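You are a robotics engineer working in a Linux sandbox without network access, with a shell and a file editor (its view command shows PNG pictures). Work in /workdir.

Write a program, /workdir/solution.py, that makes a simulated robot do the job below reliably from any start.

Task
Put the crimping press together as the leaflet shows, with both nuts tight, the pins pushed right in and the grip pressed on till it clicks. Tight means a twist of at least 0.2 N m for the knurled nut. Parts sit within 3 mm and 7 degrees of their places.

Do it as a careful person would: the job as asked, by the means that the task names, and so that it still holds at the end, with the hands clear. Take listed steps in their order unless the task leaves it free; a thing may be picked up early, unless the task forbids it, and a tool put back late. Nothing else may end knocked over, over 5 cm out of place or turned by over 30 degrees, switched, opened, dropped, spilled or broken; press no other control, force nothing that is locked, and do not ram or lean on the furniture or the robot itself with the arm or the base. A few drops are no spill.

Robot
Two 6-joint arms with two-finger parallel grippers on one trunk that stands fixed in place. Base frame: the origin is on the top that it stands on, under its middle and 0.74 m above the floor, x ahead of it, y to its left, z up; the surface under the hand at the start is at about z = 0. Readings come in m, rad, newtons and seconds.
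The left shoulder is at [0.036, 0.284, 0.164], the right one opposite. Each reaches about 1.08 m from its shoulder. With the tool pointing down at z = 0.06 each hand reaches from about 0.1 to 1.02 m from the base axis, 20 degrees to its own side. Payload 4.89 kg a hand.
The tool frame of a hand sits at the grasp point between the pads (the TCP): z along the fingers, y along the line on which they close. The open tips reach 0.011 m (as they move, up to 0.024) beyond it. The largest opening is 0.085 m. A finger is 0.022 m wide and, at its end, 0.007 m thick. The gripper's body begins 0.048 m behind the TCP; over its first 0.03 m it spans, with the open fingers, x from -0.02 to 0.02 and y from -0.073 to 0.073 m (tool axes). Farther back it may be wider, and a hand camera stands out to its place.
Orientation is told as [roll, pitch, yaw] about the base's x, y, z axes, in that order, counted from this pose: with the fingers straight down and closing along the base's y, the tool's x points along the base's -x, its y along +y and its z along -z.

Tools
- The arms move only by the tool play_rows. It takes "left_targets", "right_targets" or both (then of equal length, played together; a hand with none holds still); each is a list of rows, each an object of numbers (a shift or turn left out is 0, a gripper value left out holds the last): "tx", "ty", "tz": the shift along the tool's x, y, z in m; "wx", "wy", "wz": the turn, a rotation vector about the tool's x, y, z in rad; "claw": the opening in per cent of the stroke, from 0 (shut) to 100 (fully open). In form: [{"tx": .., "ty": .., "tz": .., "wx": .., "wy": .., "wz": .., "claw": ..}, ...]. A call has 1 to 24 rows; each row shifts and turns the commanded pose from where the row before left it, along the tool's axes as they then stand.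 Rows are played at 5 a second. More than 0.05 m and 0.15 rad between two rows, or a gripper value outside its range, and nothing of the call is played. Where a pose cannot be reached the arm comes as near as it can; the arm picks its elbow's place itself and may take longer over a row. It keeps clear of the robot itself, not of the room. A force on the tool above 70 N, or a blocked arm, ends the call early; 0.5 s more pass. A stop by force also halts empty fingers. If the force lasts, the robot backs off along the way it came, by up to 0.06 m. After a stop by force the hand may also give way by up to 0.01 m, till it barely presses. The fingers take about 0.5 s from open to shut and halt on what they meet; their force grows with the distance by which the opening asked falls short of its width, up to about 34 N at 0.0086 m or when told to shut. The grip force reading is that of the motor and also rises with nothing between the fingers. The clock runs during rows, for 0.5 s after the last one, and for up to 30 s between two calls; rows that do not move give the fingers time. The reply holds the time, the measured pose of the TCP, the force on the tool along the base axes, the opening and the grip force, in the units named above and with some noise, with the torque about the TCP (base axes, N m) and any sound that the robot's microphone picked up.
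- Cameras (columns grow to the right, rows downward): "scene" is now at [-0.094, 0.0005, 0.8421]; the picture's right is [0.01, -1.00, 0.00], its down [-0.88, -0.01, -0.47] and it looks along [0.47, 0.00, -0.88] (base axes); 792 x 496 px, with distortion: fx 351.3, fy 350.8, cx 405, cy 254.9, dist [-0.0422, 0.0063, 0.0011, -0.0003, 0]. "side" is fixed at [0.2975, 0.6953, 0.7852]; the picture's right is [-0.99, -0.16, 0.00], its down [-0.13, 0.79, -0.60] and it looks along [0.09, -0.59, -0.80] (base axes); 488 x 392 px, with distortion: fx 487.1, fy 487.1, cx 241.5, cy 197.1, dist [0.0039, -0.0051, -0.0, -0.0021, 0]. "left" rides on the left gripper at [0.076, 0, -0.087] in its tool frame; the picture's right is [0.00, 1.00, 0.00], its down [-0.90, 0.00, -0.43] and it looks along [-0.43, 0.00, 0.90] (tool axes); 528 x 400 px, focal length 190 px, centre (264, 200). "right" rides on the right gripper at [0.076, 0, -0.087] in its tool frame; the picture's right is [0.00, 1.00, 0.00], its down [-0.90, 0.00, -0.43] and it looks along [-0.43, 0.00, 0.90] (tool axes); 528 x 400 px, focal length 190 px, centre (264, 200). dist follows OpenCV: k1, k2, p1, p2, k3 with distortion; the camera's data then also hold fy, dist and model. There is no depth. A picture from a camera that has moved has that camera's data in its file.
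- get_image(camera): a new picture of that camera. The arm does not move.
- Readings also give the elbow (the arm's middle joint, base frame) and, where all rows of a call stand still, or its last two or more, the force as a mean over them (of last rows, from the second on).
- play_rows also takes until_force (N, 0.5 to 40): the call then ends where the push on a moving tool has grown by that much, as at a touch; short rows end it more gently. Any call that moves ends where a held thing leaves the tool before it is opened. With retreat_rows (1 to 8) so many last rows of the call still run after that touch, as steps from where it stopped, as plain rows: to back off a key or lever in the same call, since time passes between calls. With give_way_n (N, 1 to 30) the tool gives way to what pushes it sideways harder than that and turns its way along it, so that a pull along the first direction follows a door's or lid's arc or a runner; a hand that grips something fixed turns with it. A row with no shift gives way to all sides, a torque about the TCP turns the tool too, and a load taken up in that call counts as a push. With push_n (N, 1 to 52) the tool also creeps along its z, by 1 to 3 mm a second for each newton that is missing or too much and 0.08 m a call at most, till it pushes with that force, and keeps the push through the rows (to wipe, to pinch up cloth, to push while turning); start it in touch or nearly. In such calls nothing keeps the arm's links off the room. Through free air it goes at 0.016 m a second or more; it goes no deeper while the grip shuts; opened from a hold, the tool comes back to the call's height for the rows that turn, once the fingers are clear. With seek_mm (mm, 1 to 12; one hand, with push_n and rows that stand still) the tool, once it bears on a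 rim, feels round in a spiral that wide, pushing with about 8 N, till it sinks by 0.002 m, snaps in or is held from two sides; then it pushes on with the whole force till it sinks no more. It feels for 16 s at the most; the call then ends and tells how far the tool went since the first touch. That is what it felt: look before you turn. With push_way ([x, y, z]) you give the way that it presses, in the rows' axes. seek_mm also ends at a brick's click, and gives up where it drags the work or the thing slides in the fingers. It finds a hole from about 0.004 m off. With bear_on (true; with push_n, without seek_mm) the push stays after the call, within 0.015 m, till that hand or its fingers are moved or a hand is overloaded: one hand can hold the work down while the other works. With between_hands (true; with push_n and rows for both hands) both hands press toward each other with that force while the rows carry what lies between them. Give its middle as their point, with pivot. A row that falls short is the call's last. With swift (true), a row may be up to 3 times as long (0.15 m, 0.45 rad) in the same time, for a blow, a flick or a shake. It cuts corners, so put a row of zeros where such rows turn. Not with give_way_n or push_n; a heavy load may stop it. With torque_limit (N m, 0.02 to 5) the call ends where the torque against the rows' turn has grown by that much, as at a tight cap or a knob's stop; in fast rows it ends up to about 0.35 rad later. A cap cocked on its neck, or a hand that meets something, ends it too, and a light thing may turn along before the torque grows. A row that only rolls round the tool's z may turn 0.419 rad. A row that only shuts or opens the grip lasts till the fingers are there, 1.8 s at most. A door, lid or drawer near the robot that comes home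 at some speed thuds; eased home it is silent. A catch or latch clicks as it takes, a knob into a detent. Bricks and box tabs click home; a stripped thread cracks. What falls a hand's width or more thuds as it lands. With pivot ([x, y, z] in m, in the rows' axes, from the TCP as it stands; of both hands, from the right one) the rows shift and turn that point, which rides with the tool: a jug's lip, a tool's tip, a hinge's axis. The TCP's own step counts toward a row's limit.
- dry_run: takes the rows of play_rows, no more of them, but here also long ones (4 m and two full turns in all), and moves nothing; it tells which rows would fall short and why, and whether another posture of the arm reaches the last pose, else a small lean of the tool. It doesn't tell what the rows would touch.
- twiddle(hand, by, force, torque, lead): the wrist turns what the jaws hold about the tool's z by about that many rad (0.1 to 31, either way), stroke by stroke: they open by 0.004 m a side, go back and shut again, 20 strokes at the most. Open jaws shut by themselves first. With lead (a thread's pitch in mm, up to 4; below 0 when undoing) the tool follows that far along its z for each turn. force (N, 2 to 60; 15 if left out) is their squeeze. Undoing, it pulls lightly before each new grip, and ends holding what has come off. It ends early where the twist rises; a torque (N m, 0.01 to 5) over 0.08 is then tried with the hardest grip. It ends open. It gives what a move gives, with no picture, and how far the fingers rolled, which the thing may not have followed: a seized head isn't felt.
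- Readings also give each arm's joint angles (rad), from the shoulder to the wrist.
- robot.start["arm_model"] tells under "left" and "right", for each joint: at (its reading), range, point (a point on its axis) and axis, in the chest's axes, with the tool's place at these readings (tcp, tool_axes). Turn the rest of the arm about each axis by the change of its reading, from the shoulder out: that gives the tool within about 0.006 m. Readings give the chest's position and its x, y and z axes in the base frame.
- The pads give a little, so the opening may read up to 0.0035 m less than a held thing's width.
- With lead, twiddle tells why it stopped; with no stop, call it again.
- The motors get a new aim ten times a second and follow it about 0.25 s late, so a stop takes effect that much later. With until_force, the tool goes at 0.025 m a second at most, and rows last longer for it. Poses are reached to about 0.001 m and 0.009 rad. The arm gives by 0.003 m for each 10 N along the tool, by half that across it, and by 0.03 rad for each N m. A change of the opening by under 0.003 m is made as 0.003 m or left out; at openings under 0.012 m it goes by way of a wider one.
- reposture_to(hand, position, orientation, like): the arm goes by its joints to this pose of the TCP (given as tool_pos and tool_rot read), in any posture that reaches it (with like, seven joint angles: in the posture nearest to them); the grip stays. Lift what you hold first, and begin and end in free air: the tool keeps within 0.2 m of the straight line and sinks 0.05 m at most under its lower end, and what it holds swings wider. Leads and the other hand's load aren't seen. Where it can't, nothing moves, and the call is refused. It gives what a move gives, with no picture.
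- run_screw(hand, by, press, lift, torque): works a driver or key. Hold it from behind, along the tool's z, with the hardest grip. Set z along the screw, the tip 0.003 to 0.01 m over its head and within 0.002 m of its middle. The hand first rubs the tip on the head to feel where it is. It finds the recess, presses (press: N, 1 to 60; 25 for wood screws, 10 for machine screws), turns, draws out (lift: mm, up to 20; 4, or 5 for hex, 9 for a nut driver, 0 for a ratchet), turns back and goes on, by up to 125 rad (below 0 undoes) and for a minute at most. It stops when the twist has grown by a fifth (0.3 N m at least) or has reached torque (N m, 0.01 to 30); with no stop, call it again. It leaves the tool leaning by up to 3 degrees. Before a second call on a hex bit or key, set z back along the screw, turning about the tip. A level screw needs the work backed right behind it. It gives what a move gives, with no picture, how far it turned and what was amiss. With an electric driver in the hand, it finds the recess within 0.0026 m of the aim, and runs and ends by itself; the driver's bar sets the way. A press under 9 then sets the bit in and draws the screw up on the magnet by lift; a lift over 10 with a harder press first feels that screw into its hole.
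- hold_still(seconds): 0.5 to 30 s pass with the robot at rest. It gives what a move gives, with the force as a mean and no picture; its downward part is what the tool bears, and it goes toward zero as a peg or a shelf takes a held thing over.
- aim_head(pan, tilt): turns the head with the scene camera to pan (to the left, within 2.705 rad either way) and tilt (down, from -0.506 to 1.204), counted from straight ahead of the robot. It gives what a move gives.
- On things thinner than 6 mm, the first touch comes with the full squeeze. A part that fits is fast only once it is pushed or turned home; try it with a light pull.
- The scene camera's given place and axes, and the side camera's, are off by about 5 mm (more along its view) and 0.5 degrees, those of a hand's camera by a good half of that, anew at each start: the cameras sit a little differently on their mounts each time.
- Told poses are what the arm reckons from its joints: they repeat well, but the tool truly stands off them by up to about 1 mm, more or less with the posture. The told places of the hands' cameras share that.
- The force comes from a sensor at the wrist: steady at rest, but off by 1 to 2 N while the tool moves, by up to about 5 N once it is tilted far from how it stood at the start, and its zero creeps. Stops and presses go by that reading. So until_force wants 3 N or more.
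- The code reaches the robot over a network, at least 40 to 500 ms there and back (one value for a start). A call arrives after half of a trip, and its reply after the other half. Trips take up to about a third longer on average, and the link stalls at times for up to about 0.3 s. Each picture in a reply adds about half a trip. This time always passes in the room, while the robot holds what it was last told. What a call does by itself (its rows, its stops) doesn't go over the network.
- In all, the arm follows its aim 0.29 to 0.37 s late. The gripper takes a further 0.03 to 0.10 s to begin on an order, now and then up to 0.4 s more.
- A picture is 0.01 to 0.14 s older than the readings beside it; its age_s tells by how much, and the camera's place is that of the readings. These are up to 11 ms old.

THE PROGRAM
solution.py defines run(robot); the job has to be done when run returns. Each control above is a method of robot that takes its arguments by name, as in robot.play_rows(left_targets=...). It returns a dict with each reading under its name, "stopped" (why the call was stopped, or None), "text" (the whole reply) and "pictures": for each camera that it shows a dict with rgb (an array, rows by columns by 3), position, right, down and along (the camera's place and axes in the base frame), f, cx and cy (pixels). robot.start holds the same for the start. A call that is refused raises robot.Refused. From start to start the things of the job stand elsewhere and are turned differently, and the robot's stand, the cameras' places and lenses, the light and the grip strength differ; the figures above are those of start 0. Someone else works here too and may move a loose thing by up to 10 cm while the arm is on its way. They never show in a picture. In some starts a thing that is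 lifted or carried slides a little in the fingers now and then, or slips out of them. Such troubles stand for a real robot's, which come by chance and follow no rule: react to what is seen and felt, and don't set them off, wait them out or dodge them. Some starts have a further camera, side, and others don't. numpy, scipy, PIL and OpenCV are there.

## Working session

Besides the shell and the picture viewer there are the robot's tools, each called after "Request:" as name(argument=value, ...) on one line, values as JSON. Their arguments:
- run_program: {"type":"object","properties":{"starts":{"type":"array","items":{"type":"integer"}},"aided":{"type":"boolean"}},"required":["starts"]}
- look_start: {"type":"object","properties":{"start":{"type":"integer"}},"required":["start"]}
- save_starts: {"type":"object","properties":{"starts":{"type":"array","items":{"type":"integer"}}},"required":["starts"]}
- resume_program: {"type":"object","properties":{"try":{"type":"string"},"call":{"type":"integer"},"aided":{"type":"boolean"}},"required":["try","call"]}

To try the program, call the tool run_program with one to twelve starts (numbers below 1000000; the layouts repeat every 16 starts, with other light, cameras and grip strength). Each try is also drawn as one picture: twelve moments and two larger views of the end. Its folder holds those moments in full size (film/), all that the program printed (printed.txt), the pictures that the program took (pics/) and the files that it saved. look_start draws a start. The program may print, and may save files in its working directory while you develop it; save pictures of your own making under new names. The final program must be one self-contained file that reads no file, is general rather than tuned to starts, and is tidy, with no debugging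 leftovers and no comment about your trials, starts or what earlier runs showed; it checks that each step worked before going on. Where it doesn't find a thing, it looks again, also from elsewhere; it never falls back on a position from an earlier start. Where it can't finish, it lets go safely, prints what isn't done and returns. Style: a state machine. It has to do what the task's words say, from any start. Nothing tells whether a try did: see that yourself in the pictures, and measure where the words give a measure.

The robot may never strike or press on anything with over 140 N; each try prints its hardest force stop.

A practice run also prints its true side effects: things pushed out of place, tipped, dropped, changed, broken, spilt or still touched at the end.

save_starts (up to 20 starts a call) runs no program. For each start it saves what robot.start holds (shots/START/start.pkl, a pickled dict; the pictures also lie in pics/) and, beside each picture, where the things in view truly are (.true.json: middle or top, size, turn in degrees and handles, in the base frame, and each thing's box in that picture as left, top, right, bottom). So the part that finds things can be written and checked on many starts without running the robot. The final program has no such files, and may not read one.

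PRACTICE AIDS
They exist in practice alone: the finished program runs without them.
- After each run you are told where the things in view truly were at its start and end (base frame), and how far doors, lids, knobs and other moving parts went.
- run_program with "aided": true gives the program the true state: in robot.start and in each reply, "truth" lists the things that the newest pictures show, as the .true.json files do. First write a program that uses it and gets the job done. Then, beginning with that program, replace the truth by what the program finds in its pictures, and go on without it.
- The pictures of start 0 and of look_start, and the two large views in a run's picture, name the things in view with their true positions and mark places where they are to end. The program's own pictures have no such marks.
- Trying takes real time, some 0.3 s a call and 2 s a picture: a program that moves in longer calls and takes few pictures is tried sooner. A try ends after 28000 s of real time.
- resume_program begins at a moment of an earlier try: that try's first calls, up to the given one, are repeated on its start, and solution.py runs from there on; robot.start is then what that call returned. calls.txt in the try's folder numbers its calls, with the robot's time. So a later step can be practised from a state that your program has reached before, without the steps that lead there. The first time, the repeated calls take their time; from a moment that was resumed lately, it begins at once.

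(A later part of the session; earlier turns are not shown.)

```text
truly, at the start (base frame, m): anvil die middle [0.226, 0.312, 0.02], turned -65.0 degrees; die pin middle [0.463, 0.165, 0.057], turned -90.0 degrees; spring seat middle [0.234, 0.183, 0.015], turned -126.0 degrees; return spring middle [0.325, 0.145, 0.029], turned -90.0 degrees; guide bush middle [0.392, 0.176, 0.019], turned 105.0 degrees; spring seat middle [0.217, 0.056, 0.015], turned -28.0 degrees; return spring middle [0.218, 0.236, 0.029], turned -32.0 degrees; guide bush middle [0.404, 0.099, 0.019], turned 44.0 degrees; ram plate middle [0.385, 0.342, 0.017], turned 179.0 degrees; crimping punch middle [0.283, 0.123, 0.034], turned 140.0 degrees; thrust cap middle [0.287, -0.275, 0.025], turned -89.0 degrees; press head middle [0.45, -0.015, 0.029], turned -90.0 degrees; cam lever middle [0.435, -0.247, 0.047], turned -90.0 degrees; pivot pin middle [0.35, -0.19, 0.025], turned -90.0 degrees; knurled nut middle [0.2, -0.19, 0.011], turned 124.0 degrees; knurled nut middle [0.196, -0.236, 0.013], turned 89.0 degrees
truly, at the end (base frame, m): anvil die middle [0.32, -0.015, 0.044], turned 90.0 degrees; die pin middle [0.294, -0.015, 0.035], turned -95.0 degrees; spring seat middle [0.32, -0.091, 0.039], turned -104.0 degrees; return spring middle [0.321, 0.061, 0.065], turned -59.0 degrees; guide bush middle [0.32, -0.09, 0.094], turned 121.0 degrees; spring seat middle [0.32, 0.061, 0.039], turned 12.0 degrees; return spring middle [0.32, -0.09, 0.065], turned -3.0 degrees; guide bush middle [0.32, 0.061, 0.094], turned 75.0 degrees; ram plate middle [0.32, -0.014, 0.097], turned 90.0 degrees; crimping punch middle [0.32, -0.014, 0.089], turned 162.0 degrees; thrust cap middle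 [0.32, -0.015, 0.124], turned -108.0 degrees; press head middle [0.32, -0.014, 0.145], turned -90.0 degrees; cam lever middle [0.32, -0.06, 0.173], turned -94.0 degrees; pivot pin middle [0.303, -0.138, 0.017], turned -116.0 degrees; knurled nut middle [0.32, 0.061, 0.146], turned 88.0 degrees; knurled nut middle [0.32, -0.091, 0.146], turned 18.0 degrees
[41] DROP anvil die 32 34 [277. -15. 120.]
[44] TRUE [([281, -15, 44], 0)]
[45] ALIGN: the anvil die slipped from the fingers
[54] there is no way to take the anvil die as it seems to lie
[60] there is no way to take the anvil die as it seems to lie
[120] the anvil die has slid in the fingers
[138] the anvil die is not where it was
[174] DROP die pin 11 11 [289. -15.  86.]
[177] TRUE [([294, -15, 35], 0)]
[178] ALIGN: the die pin slipped from the fingers
[186] the die pin has to be put in anew
[190] PICK: the fingers met something over the die pin
[256] DROP return spring 7 10 [322.  60. 219.]
[259] TRUE [([325, 123, 29], 0), ([218, 236, 29], 0)]
[260] ALIGN: the return spring slipped from the fingers
[268] the return spring is not in its place
[366] INSERT: the ram plate stopped 4.1 mm short of its place
[393] DROP crimping punch 3 11 [283. 122. 234.]
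[396] TRUE [([282, 123, 34], 0)]
[397] ALIGN: the crimping punch slipped from the fingers
[446] DROP press head 5 10 [406. -16. 228.]
[449] TRUE [([450, -15, 29], 0)]
[450] ALIGN: the press head slipped from the fingers
[488] the knurled nut has slid in the fingers
[539] DROP knurled nut 6 14 [ 287. -276.  108.]
[542] TRUE [([320, 61, 146], 0), ([189, -248, 13], 90)]
[543] ALIGN: the knurled nut slipped from the fingers
[634] DROP pivot pin 5 15 [ 288. -190.  246.]
[637] TRUE [([303, -138, 17], 82)]
[638] ALIGN: the pivot pin slipped from the fingers
[647] there is no way to take the pivot pin as it seems to lie
[685] there is no way to take the pivot pin as it seems to lie
[779] the pivot pin is not to be found
[780] not done: pivot pin, grip
[780] clock 1663.6 real 3320 cpu 259

start 138: the program ran to its end; ended at 1405 s after 671 calls; force stops 0; side effects: none; picture: runs/023_start138/film.png
truly, at the start (base frame, m): anvil die middle [0.199, 0.094, 0.017], turned -90.0 degrees; die pin middle [0.463, 0.065, 0.057], turned -90.0 degrees; spring seat middle [0.288, 0.124, 0.015], turned -120.0 degrees; return spring middle [0.231, -0.136, 0.029], turned -108.0 degrees; guide bush middle [0.412, 0.063, 0.019], turned -40.0 degrees; spring seat middle [0.214, 0.224, 0.015], turned -21.0 degrees; return spring middle [0.282, 0.031, 0.029], turned 16.0 degrees; guide bush middle [0.438, 0.007, 0.019], turned -76.0 degrees; ram plate middle [0.331, 0.222, 0.017], turned 35.0 degrees; crimping punch middle [0.51, 0.199, 0.025], turned 96.0 degrees; thrust cap middle [0.281, -0.421, 0.025], turned 165.0 degrees; press head middle [0.45, -0.115, 0.029], turned -90.0 degrees; cam lever middle [0.435, -0.346, 0.047], turned -90.0 degrees; pivot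 pin middle [0.35, -0.29, 0.025], turned -90.0 degrees; knurled nut middle [0.22, -0.237, 0.017], turned -95.0 degrees; knurled nut middle [0.212, -0.323, 0.017], turned 117.0 degrees
truly, at the end (base frame, m): anvil die middle [0.32, -0.115, 0.044], turned -90.0 degrees; die pin middle [0.294, -0.114, 0.035], turned -70.0 degrees; spring seat middle [0.32, -0.039, 0.039], turned -102.0 degrees; return spring middle [0.32, -0.191, 0.065], turned -147.0 degrees; guide bush middle [0.32, -0.191, 0.094], turned -20.0 degrees; spring seat middle [0.32, -0.191, 0.039], turned 10.0 degrees; return spring middle [0.321, -0.039, 0.065], turned 58.0 degrees; guide bush middle [0.32, -0.039, 0.094], turned -45.0 degrees; ram plate middle [0.319, -0.115, 0.097], turned -90.0 degrees; crimping punch middle [0.319, -0.115, 0.089], turned 115.0 degrees; thrust cap middle [0.32, -0.115, 0.124], turned 149.0 degrees; press head middle [0.32, -0.115, 0.145], turned -90.0 degrees; cam lever middle [0.321, -0.161, 0.173], turned -93.0 degrees; pivot pin middle [0.315, -0.115, 0.152], turned -90.0 degrees; knurled nut middle [0.32, -0.039, 0.146], turned -155.0 degrees; knurled nut middle [0.32, -0.191, 0.146], turned 163.0 degrees
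[62] DROP die pin 1 11 [458.  68. 162.]
[65] TRUE [([463, 65, 57], 0)]
[66] ALIGN: the die pin slipped from the fingers
[118] DROP spring seat 4 17 [213. 225. 221.]
[121] TRUE [([320, -39, 39], 0), ([213, 225, 15], 0)]
[122] ALIGN: the spring seat slipped from the fingers
[196] DROP guide bush 5 12 [398.  -5. 199.]
[199] TRUE [([412, 63, 19], 0), ([438, 7, 19], 0)]
[200] ALIGN: the guide bush slipped from the fingers
[214] the guide bush is not where it was
[249] DROP guide bush 10 13 [ 322. -192.  198.]
[252] TRUE [([377, -83, 19], 0), ([320, -39, 94], 0)]
[253] ALIGN: the guide bush slipped from the fingers
[261] the guide bush is not in its place
[344] the thrust cap has slid in the fingers
[359] DROP press head 1 10 [ 450. -115.  153.]
[362] TRUE [([450, -115, 29], 0)]
[363] ALIGN: the press head slipped from the fingers
[396] DROP knurled nut 2 13 [ 223. -234.  184.]
[399] TRUE [([219, -237, 17], 0), ([212, -323, 17], 0)]
[400] ALIGN: the knurled nut slipped from the fingers
[480] DROP knurled nut 11 12 [ 327. -191.  194.]
[483] TRUE [([320, -39, 146], 0), ([300, -300, 17], 180)]
[484] ALIGN: the knurled nut slipped from the fingers
[492] the knurled nut is not in its place
[671] the press is assembled
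[671] clock 1405.0 real 3029 cpu 192

start 139: the program ran to its end; ended at 628 s after 197 calls; force stops 0; side effects: none; picture: runs/023_start139/film.png
truly, at the start (base frame, m): anvil die middle [0.211, 0.272, 0.02], turned -17.0 degrees; die pin middle [0.463, 0.115, 0.057], turned -90.0 degrees; spring seat middle [0.307, 0.073, 0.015], turned -169.0 degrees; return spring middle [0.234, -0.098, 0.029], turned 25.0 degrees; guide bush middle [0.495, -0.039, 0.019], turned -105.0 degrees; spring seat middle [0.411, 0.163, 0.015], turned -137.0 degrees; return spring middle [0.294, 0.141, 0.029], turned -89.0 degrees; guide bush middle [0.355, 0.139, 0.019], turned 26.0 degrees; ram plate middle [0.363, 0.291, 0.017], turned 141.0 degrees; crimping punch middle [0.231, 0.032, 0.034], turned 128.0 degrees; thrust cap middle [0.264, -0.393, 0.025], turned -14.0 degrees; press head middle [0.409, -0.089, 0.029], turned -96.0 degrees; cam lever middle [0.435, -0.297, 0.047], turned -90.0 degrees; pivot pin middle [0.35, -0.24, 0.025], turned -90.0 degrees; knurled nut middle [0.2, -0.265, 0.011], turned 118.0 degrees; knurled nut middle [0.255, -0.28, 0.017], turned -90.0 degrees
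truly, at the end (base frame, m): anvil die middle [0.32, -0.065, 0.044], turned 90.0 degrees; die pin middle [0.273, 0.224, 0.016], turned -100.0 degrees; spring seat middle [0.307, 0.073, 0.015], turned -169.0 degrees; return spring middle [0.234, -0.098, 0.029], turned 25.0 degrees; guide bush middle [0.495, -0.039, 0.019], turned -105.0 degrees; spring seat middle [0.411, 0.163, 0.015], turned -137.0 degrees; return spring middle [0.294, 0.141, 0.029], turned -89.0 degrees; guide bush middle [0.355, 0.139, 0.019], turned 26.0 degrees; ram plate middle [0.363, 0.291, 0.017], turned 141.0 degrees; crimping punch middle [0.231, 0.032, 0.034], turned 128.0 degrees; thrust cap middle [0.264, -0.393, 0.025], turned -14.0 degrees; press head middle [0.409, -0.089, 0.029], turned -96.0 degrees; cam lever middle [0.435, -0.297, 0.047], turned -90.0 degrees; pivot pin middle [0.35, -0.24, 0.025], turned -90.0 degrees; knurled nut middle [0.2, -0.265, 0.011], turned 118.0 degrees; knurled nut middle [0.255, -0.28, 0.017], turned -90.0 degrees
[30] there is no way to take the anvil die as it seems to lie
[48] the anvil die is not where it was
[89] DROP die pin 11 11 [288. -64.  85.]
[92] TRUE [([293, 9, 40], 90)]
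[93] ALIGN: the die pin slipped from the fingers
[101] the die pin is not in its place
[109] there is no way to take the die pin as it seems to lie
[120] there is no way to take the die pin as it seems to lie
[126] there is no way to take the die pin as it seems to lie
[132] there is no way to take the die pin as it seems to lie
[142] there is no way to take the die pin as it seems to lie
[148] there is no way to take the die pin as it seems to lie
[158] there is no way to take the die pin as it seems to lie
[164] there is no way to take the die pin as it seems to lie
[170] there is no way to take the die pin as it seems to lie
[197] not done: die pin, spring seat, spring seat, return spring, return spring, guide bush, guide bush, ram plate, crimping punch, thrust cap, press head, knurled nut, knurled nut, cam lever, pivot pin, grip
[197] clock 627.3 real 1060 cpu 214

start 140: the program ran to its end; ended at 1487 s after 673 calls; force stops 0; side effects: none; picture: runs/023_start140/film.png
truly, at the start (base frame, m): anvil die middle [0.309, 0.144, 0.02], turned -29.0 degrees; die pin middle [0.463, 0.115, 0.057], turned -90.0 degrees; spring seat middle [0.198, 0.074, 0.006], turned 124.0 degrees; return spring middle [0.253, 0.227, 0.029], turned -178.0 degrees; guide bush middle [0.494, -0.117, 0.019], turned -163.0 degrees; spring seat middle [0.221, 0.276, 0.015], turned -90.0 degrees; return spring middle [0.228, -0.117, 0.029], turned 95.0 degrees; guide bush middle [0.411, 0.1, 0.019], turned -40.0 degrees; ram plate middle [0.395, 0.291, 0.017], turned 17.0 degrees; crimping punch middle [0.409, 0.195, 0.034], turned 156.0 degrees; thrust cap middle [0.223, -0.341, 0.025], turned -107.0 degrees; press head middle [0.42, -0.092, 0.029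], turned 108.0 degrees; cam lever middle [0.435, -0.297, 0.047], turned -90.0 degrees; pivot pin middle [0.35, -0.24, 0.025], turned -90.0 degrees; knurled nut middle [0.283, -0.215, 0.017], turned 38.0 degrees; knurled nut middle [0.236, -0.289, 0.017], turned -25.0 degrees
truly, at the end (base frame, m): anvil die middle [0.32, -0.065, 0.044], turned -90.0 degrees; die pin middle [0.294, -0.065, 0.035], turned -60.0 degrees; spring seat middle [0.32, 0.011, 0.039], turned 169.0 degrees; return spring middle [0.321, -0.142, 0.065], turned -141.0 degrees; guide bush middle [0.32, -0.141, 0.094], turned 175.0 degrees; spring seat middle [0.32, -0.141, 0.039], turned -45.0 degrees; return spring middle [0.32, 0.01, 0.065], turned 69.0 degrees; guide bush middle [0.32, 0.011, 0.094], turned -10.0 degrees; ram plate middle [0.32, -0.065, 0.097], turned -90.0 degrees; crimping punch middle [0.32, -0.065, 0.089], turned 171.0 degrees; thrust cap middle [0.32, -0.065, 0.124], turned -140.0 degrees; press head middle [0.32, -0.065, 0.145], turned -90.0 degrees; cam lever middle [0.435, -0.296, 0.047], turned -90.0 degrees; pivot pin middle [0.346, -0.24, 0.027], turned -90.0 degrees; knurled nut middle [0.331, -0.031, 0.146], turned -20.0 degrees; knurled nut middle [0.32, 0.011, 0.146], turned -75.0 degrees
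[58] DROP die pin 3 11 [412.  48. 160.]
[61] TRUE [([463, 115, 57], 0)]
[62] ALIGN: the die pin slipped from the fingers
[101] DROP spring seat 2 7 [193.  74. 184.]
[104] TRUE [([196, 63, 6], 0), ([221, 276, 15], 0)]
[105] ALIGN: the spring seat slipped from the fingers
[119] the spring seat is not where it was
[154] DROP spring seat 11 18 [320.  24. 222.]
[157] TRUE [([320, 11, 39], 0), ([294, 136, 15], 0)]
[158] ALIGN: the spring seat slipped from the fingers
[179] the spring seat has slid in the fingers
[216] DROP return spring 1 16 [252. 226. 168.]
[219] TRUE [([253, 226, 29], 0), ([320, 10, 65], 0)]
[220] ALIGN: the return spring slipped from the fingers
[275] DROP guide bush 5 11 [ 422. -120.  199.]
[278] TRUE [([494, -118, 19], 0), ([320, 11, 94], 0)]
[279] ALIGN: the guide bush slipped from the fingers
[352] DROP thrust cap 6 16 [ 270. -282.  234.]
[355] TRUE [([222, -342, 25], 0)]
[356] ALIGN: the thrust cap slipped from the fingers
[389] DROP press head 4 28 [420. -93. 228.]
[392] TRUE [([419, -93, 29], 0)]
[393] ALIGN: the press head slipped from the fingers
[420] INSERT: the press head stopped 3.6 mm short of its place
[442] DROP knurled nut 12 13 [320.  10. 193.]
[445] TRUE [([321, -28, 147], 0), ([236, -289, 17], 0)]
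[446] ALIGN: the knurled nut slipped from the fingers
[454] the knurled nut is not in its place
[672] the knurled nut is not to be found
[673] not done: knurled nut, cam lever, pivot pin, grip
[673] clock 1486.5 real 2536 cpu 188

start 141: the program ran to its end; ended at 616 s after 231 calls; force stops 0; side effects: none; picture: runs/023_start141/film.png
truly, at the start (base frame, m): anvil die middle [0.219, 0.025, 0.02], turned -143.0 degrees; die pin middle [0.463, 0.115, 0.057], turned -90.0 degrees; spring seat middle [0.241, 0.195, 0.015], turned -62.0 degrees; return spring middle [0.217, 0.271, 0.029], turned -136.0 degrees; guide bush middle [0.396, 0.018, 0.019], turned -163.0 degrees; spring seat middle [0.204, 0.128, 0.012], turned 74.0 degrees; return spring middle [0.459, 0.27, 0.029], turned 39.0 degrees; guide bush middle [0.484, 0.057, 0.019], turned 160.0 degrees; ram plate middle [0.374, 0.283, 0.017], turned -66.0 degrees; crimping punch middle [0.301, 0.149, 0.034], turned 15.0 degrees; thrust cap middle [0.211, -0.425, 0.025], turned 72.0 degrees; press head middle [0.483, -0.069, 0.029], turned -84.0 degrees; cam lever middle [0.435, -0.297, 0.047], turned -90.0 degrees; pivot pin middle [0.35, -0.24, 0.025], turned -90.0 degrees; knurled nut middle [0.197, -0.205, 0.008], turned 145.0 degrees; knurled nut middle [0.2, -0.283, 0.01], turned -22.0 degrees
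truly, at the end (base frame, m): anvil die middle [0.32, -0.065, 0.044], turned -90.0 degrees; die pin middle [0.294, -0.065, 0.035], turned -75.0 degrees; spring seat middle [0.32, 0.011, 0.039], turned -38.0 degrees; return spring middle [0.217, 0.271, 0.029], turned -136.0 degrees; guide bush middle [0.396, 0.018, 0.019], turned -163.0 degrees; spring seat middle [0.094, -0.338, 0.012], turned -118.0 degrees; return spring middle [0.459, 0.27, 0.029], turned 39.0 degrees; guide bush middle [0.484, 0.057, 0.019], turned 160.0 degrees; ram plate middle [0.374, 0.283, 0.017], turned -66.0 degrees; crimping punch middle [0.301, 0.149, 0.034], turned 15.0 degrees; thrust cap middle [0.211, -0.425, 0.025], turned 72.0 degrees; press head middle [0.483, -0.069, 0.029], turned -84.0 degrees; cam lever middle [0.435, -0.296, 0.047], turned -90.0 degrees; pivot pin middle [0.35, -0.24, 0.026], turned -90.0 degrees; knurled nut middle [0.197, -0.205, 0.008], turned 145.0 degrees; knurled nut middle [0.2, -0.283, 0.009], turned -22.0 degrees
[77] DROP spring seat 3 12 [200. 123. 192.]
[80] TRUE [([241, 195, 15], 0), ([94, -338, 12], 90)]
[81] ALIGN: the spring seat slipped from the fingers
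[110] there is no way to take the spring seat as it seems to lie
[145] there is no way to take the spring seat as it seems to lie
[152] there is no way to take the spring seat as it seems to lie
[158] there is no way to take the spring seat as it seems to lie
[164] there is no way to take the spring seat as it seems to lie
[170] there is no way to take the spring seat as it seems to lie
[176] there is no way to take the spring seat as it seems to lie
[182] there is no way to take the spring seat as it seems to lie
[188] there is no way to take the spring seat as it seems to lie
[194] there is no way to take the spring seat as it seems to lie
[200] there is no way to take the spring seat as it seems to lie
[206] there is no way to take the spring seat as it seems to lie
[212] there is no way to take the spring seat as it seems to lie
[218] there is no way to take the spring seat as it seems to lie
[224] there is no way to take the spring seat as it seems to lie
[231] not done: spring seat, return spring, return spring, guide bush, guide bush, ram plate, crimping punch, thrust cap, press head, knurled nut, knurled nut, cam lever, pivot pin, grip
[231] clock 616.2 real 1383 cpu 458
```

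```bash
cd /workdir && ls && wc -l src/*
```

```text
dev
pics
runs
shots
solution.py
src
start0
tmp
   100 src/00_head.py
   116 src/10_shape.py
   121 src/20_kit.py
    81 src/25_steps.py
   133 src/30_hand.py
    85 src/40_world.py
   237 src/50_picture.py
   228 src/55_find.py
   283 src/60_arm.py
   185 src/65_plan.py
   163 src/70_watch.py
   143 src/75_fit.py
   309 src/80_job.py
  2184 total
```

```bash
cd /workdir && python3 dev/final.py && wc solution.py && cat src/00_head.py src/10_shape.py
```

```text
used once: ['align', 'approach', 'choose', 'finish', 'recover', 'release', 'replan', 'secure']
unused in places {'tool'}
2170 lines; longest 138
  2170  13346 107924 solution.py
"""Assemble the crimping press.  Lengths are in mm, angles in rad, forces in N."""
import contextlib
import enum
import functools
import itertools
import re
from collections import namedtuple

import cv2
import numpy as np
from scipy.optimize import linear_sum_assignment
from scipy.spatial import ConvexHull
from scipy.spatial.distance import cdist
from scipy.spatial.transform import Rotation

X, Y, Z = np.eye(3)
DEG = np.pi / 180


# ---------------------------------------------------------------- poses (4 x 4 matrices)

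def unit(v):
    return np.asarray(v, float) / np.linalg.norm(v)


def cross(a, b):
    return a[..., [1, 2, 0]] * b[..., [2, 0, 1]] - a[..., [2, 0, 1]] * b[..., [1, 2, 0]]


def pose(position=(0, 0, 0), axes=None):
    T = np.eye(4)
    T[:3, 3] = position
    if axes is not None:
        T[:3, :3] = axes
    return T


def shift(x=0.0, y=0.0, z=0.0):
    return pose((x, y, z))


def turn(vector):
    return pose(axes=cv2.Rodrigues(np.asarray(vector, float))[0])


def turn_of(T):
    return Rotation.from_matrix(T[:3, :3]).as_rotvec()


def inverse(T):
    return pose(-T[:3, :3].T @ T[:3, 3], T[:3, :3].T)


def apply(T, points):
    return np.asarray(points, float) @ T[:3, :3].T + T[:3, 3]


def angle(a, b):
    return np.arctan2(np.linalg.norm(cross(a, b)), np.dot(a, b))


def swing(a, b):
    """The least turn that takes direction a to direction b."""
    axis = cross(a, b)
    if np.linalg.norm(axis) < 1e-9:
        axis = cross(a, X if abs(unit(a)[0]) < 0.9 else Y)
    return turn(unit(axis) * angle(a, b))


def heading(v):
    return np.arctan2(v[1], v[0])


def distance(A, B):
    return np.linalg.norm(A[:3, 3] - B[:3, 3])


def twist(A, B):
    """The angle between two poses."""
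    return np.arccos(np.clip(((A[:3, :3] * B[:3, :3]).sum() - 1) / 2, -1, 1))


def line(A, B, step=46.0):
    """Evenly spaced poses after A, up to B."""
    count = int(max(distance(A, B) / step, twist(A, B) / min(0.14, step / 130))) + 1
    way, spin = B[:3, 3] - A[:3, 3], turn_of(inverse(A) @ B)
    return [pose(way * share) @ A @ turn(spin * share) for share in np.arange(1, count + 1) / count]


def hanging(yaw=0.0, pitch=0.0, roll=0.0):
    """The tool's orientation, counted from fingers straight down with the camera toward the robot."""
    return turn(yaw * Z) @ turn(pitch * Y) @ turn(roll * X) @ np.diag([-1.0, 1, -1, 1])


class Trouble(Exception):
    """A step did not go as planned."""


class OutOfReach(Trouble):
    """An arm fell short of a pose."""


# ---------------------------------------------------------------- shapes

def box(xs, ys, zs):
    return np.array(list(itertools.product(xs, ys, zs)), float)


def lathe(profile, at=np.eye(4), sides=28):
    """Corners of a convex solid of revolution about z, from (radius, z) pairs."""
    a = np.arange(sides) * 2 * np.pi / sides
    return apply(at, [(1.003 * r * np.cos(t), 1.003 * r * np.sin(t), z) for r, z in profile for t in a])


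def rod(radius, z0, z1, at=np.eye(4)):
    return lathe([(radius, z0), (radius, z1)], at)


def slab(outline, axis, ends):
    """Corners of a convex outline drawn out along one axis."""
    return np.array([np.insert(np.array(p, float), axis, e) for p in outline for e in ends])


class Shape:
    """Convex pieces and rims of holes, with sample points on the edges that a camera can see."""

    def __init__(self, pieces, rims=(), spacing=2.0):
        self.pieces = pieces
        self.corners = np.vstack(pieces)
        self.middle = (self.corners.min(0) + self.corners.max(0)) / 2
        self.radius = np.linalg.norm(self.corners - self.middle, axis=1).max()
        self.bounds = np.array([(corners.min(0), corners.max(0)) for corners in pieces])
        self.planes = []
        samples = []
        for corners in pieces:
            hull = ConvexHull(corners)
            self.planes.append(np.unique(hull.equations.round(4), axis=0))
            normals = hull.equations[:, :3]
            for i, j in zip(*np.nonzero(hull.neighbors > np.arange(len(normals))[:, None])):
                n1, n2 = normals[i], normals[hull.neighbors[i, j]]
                if n1 @ n2 > 0.9999:
                    continue
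                a, b = corners[np.delete(hull.simplices[i], j)]
                length = np.linalg.norm(b - a)
                count = max(1, round(length / spacing))
                samples += [(*(a + (b - a) * (k + 0.5) / count), *(b - a) / length, *n1, *n2,
                             n1 @ n2 < 0.95, length / count) for k in range(count)]
        for centre, normal, radius in rims:
            frame = pose(centre) @ swing(Z, normal)
            count = max(16, round(2 * np.pi * radius / spacing))
            for a in np.arange(count) * 2 * np.pi / count:
                out = frame[:3, :2] @ (np.cos(a), np.sin(a))
                samples.append((*(centre + radius * out), *cross(normal, out), *normal, *normal,
                                True, 2 * np.pi * radius / count))
        table = np.array(samples, float)
        self.points, self.tangents, self.n1, self.n2 = (table[:, k:k + 3] for k in (0, 3, 6, 9))
        self.sharp, self.lengths = table[:, 12] > 0, table[:, 13]

    def hides(self, points, eye, grow=-0.3):
        """Which points lie behind the shape as seen from the eye (all in the shape's frame)."""
        hidden = np.zeros(len(points), bool)
        low, high = np.minimum(points.min(0, initial=np.inf), eye), np.maximum(points.max(0, initial=-np.inf), eye)
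        for k in np.nonzero(((self.bounds[:, 0] - grow < high) & (self.bounds[:, 1] + grow > low)).all(1))[0]:
            planes = self.planes[k]
            start = planes[:, :3] @ points.T + (planes[:, 3:] - grow)
            end = planes[:, :3] @ eye + planes[:, 3] - grow
            rise, facing = start / -(abs(end[:, None]) + 1e-9), end > 0
            hidden |= -rise[~facing].min(0, initial=0) < rise[facing].min(0, initial=np.inf)
        return hidden

    def contour(self, eye):
        """Points, tangents and lengths of the visible edges, and which of them are outline."""
        sight = eye - self.points
        sight /= np.linalg.norm(sight, axis=1)[:, None]
        f1, f2 = (sight * self.n1).sum(1), (sight * self.n2).sum(1)
        outline = f1 * f2 < 0
        keep = np.nonzero(outline | self.sharp & (np.minimum(f1, f2) > 0.15))[0]
        keep = keep[~self.hides(self.points[keep], eye)]
        tangents, smooth = self.tangents[keep], ~self.sharp[keep]
        flat = cross(sight[keep], self.n1[keep] + self.n2[keep])
        along = (tangents * flat).sum(1)
        tangents = np.where(smooth[:, None], flat / 2, tangents * np.where(along < 0, -1, 1)[:, None])
        return self.points[keep], tangents, self.lengths[keep] * np.where(smooth, abs(along) / 2, 1), outline[keep]

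    def gap(self, T, balls, least):
        """The smaller of least and the distance from the shape in pose T to the nearest ball (a little short near corners)."""
        points, radii = T[:3, :3].T @ balls.T[:3] - (T[:3, 3] @ T[:3, :3])[:, None], balls.T[3]
        low, high = (points - radii).min(1), (points + radii).max(1)
        for k in np.nonzero(np.maximum(self.bounds[:, 0] - high, low - self.bounds[:, 1]).max(1) < least)[0]:
            (a, b), planes = self.bounds[k, :, :, None], self.planes[k]
            boxed = np.sqrt((np.maximum(np.maximum(a - points, points - b), 0) ** 2).sum(0)) - radii
            near = boxed < max(least, 0.01)
            if near.any():
                faced = (planes[:, :3] @ points[:, near] + planes[:, 3:]).max(0) - radii[near]
                least = min(least, np.where(boxed[near] > 0, np.maximum(faced, boxed[near]), faced).min())
        return least

    def skin(self):
        """The surface, as balls of no size."""
        return np.pad(np.vstack([skin_of(corners, 3.0) for corners in self.pieces]), ((0, 0), (0, 1)))


def placed(T, balls):
    """Balls, rows of x, y, z and radius, taken to a pose."""
    return np.vstack([T[:3, :3] @ balls.T[:3] + T[:3, 3:], balls.T[3]]).T


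def skin_of(corners, spacing):
    """Points strewn over the surface of a convex piece, its corners among them."""
    points = [corners]
    for triangle in corners[ConvexHull(corners).simplices]:
        n = int(np.linalg.norm(triangle - np.roll(triangle, 1, 0), axis=1).max() / spacing) + 1
        points.append(np.array([(i, j, n - i - j) for i in range(n + 1) for j in range(n + 1 - i)]) / n @ triangle)
    points = np.vstack(points)
    return points[np.unique(np.floor(points / spacing), axis=0, return_index=True)[1]]
```

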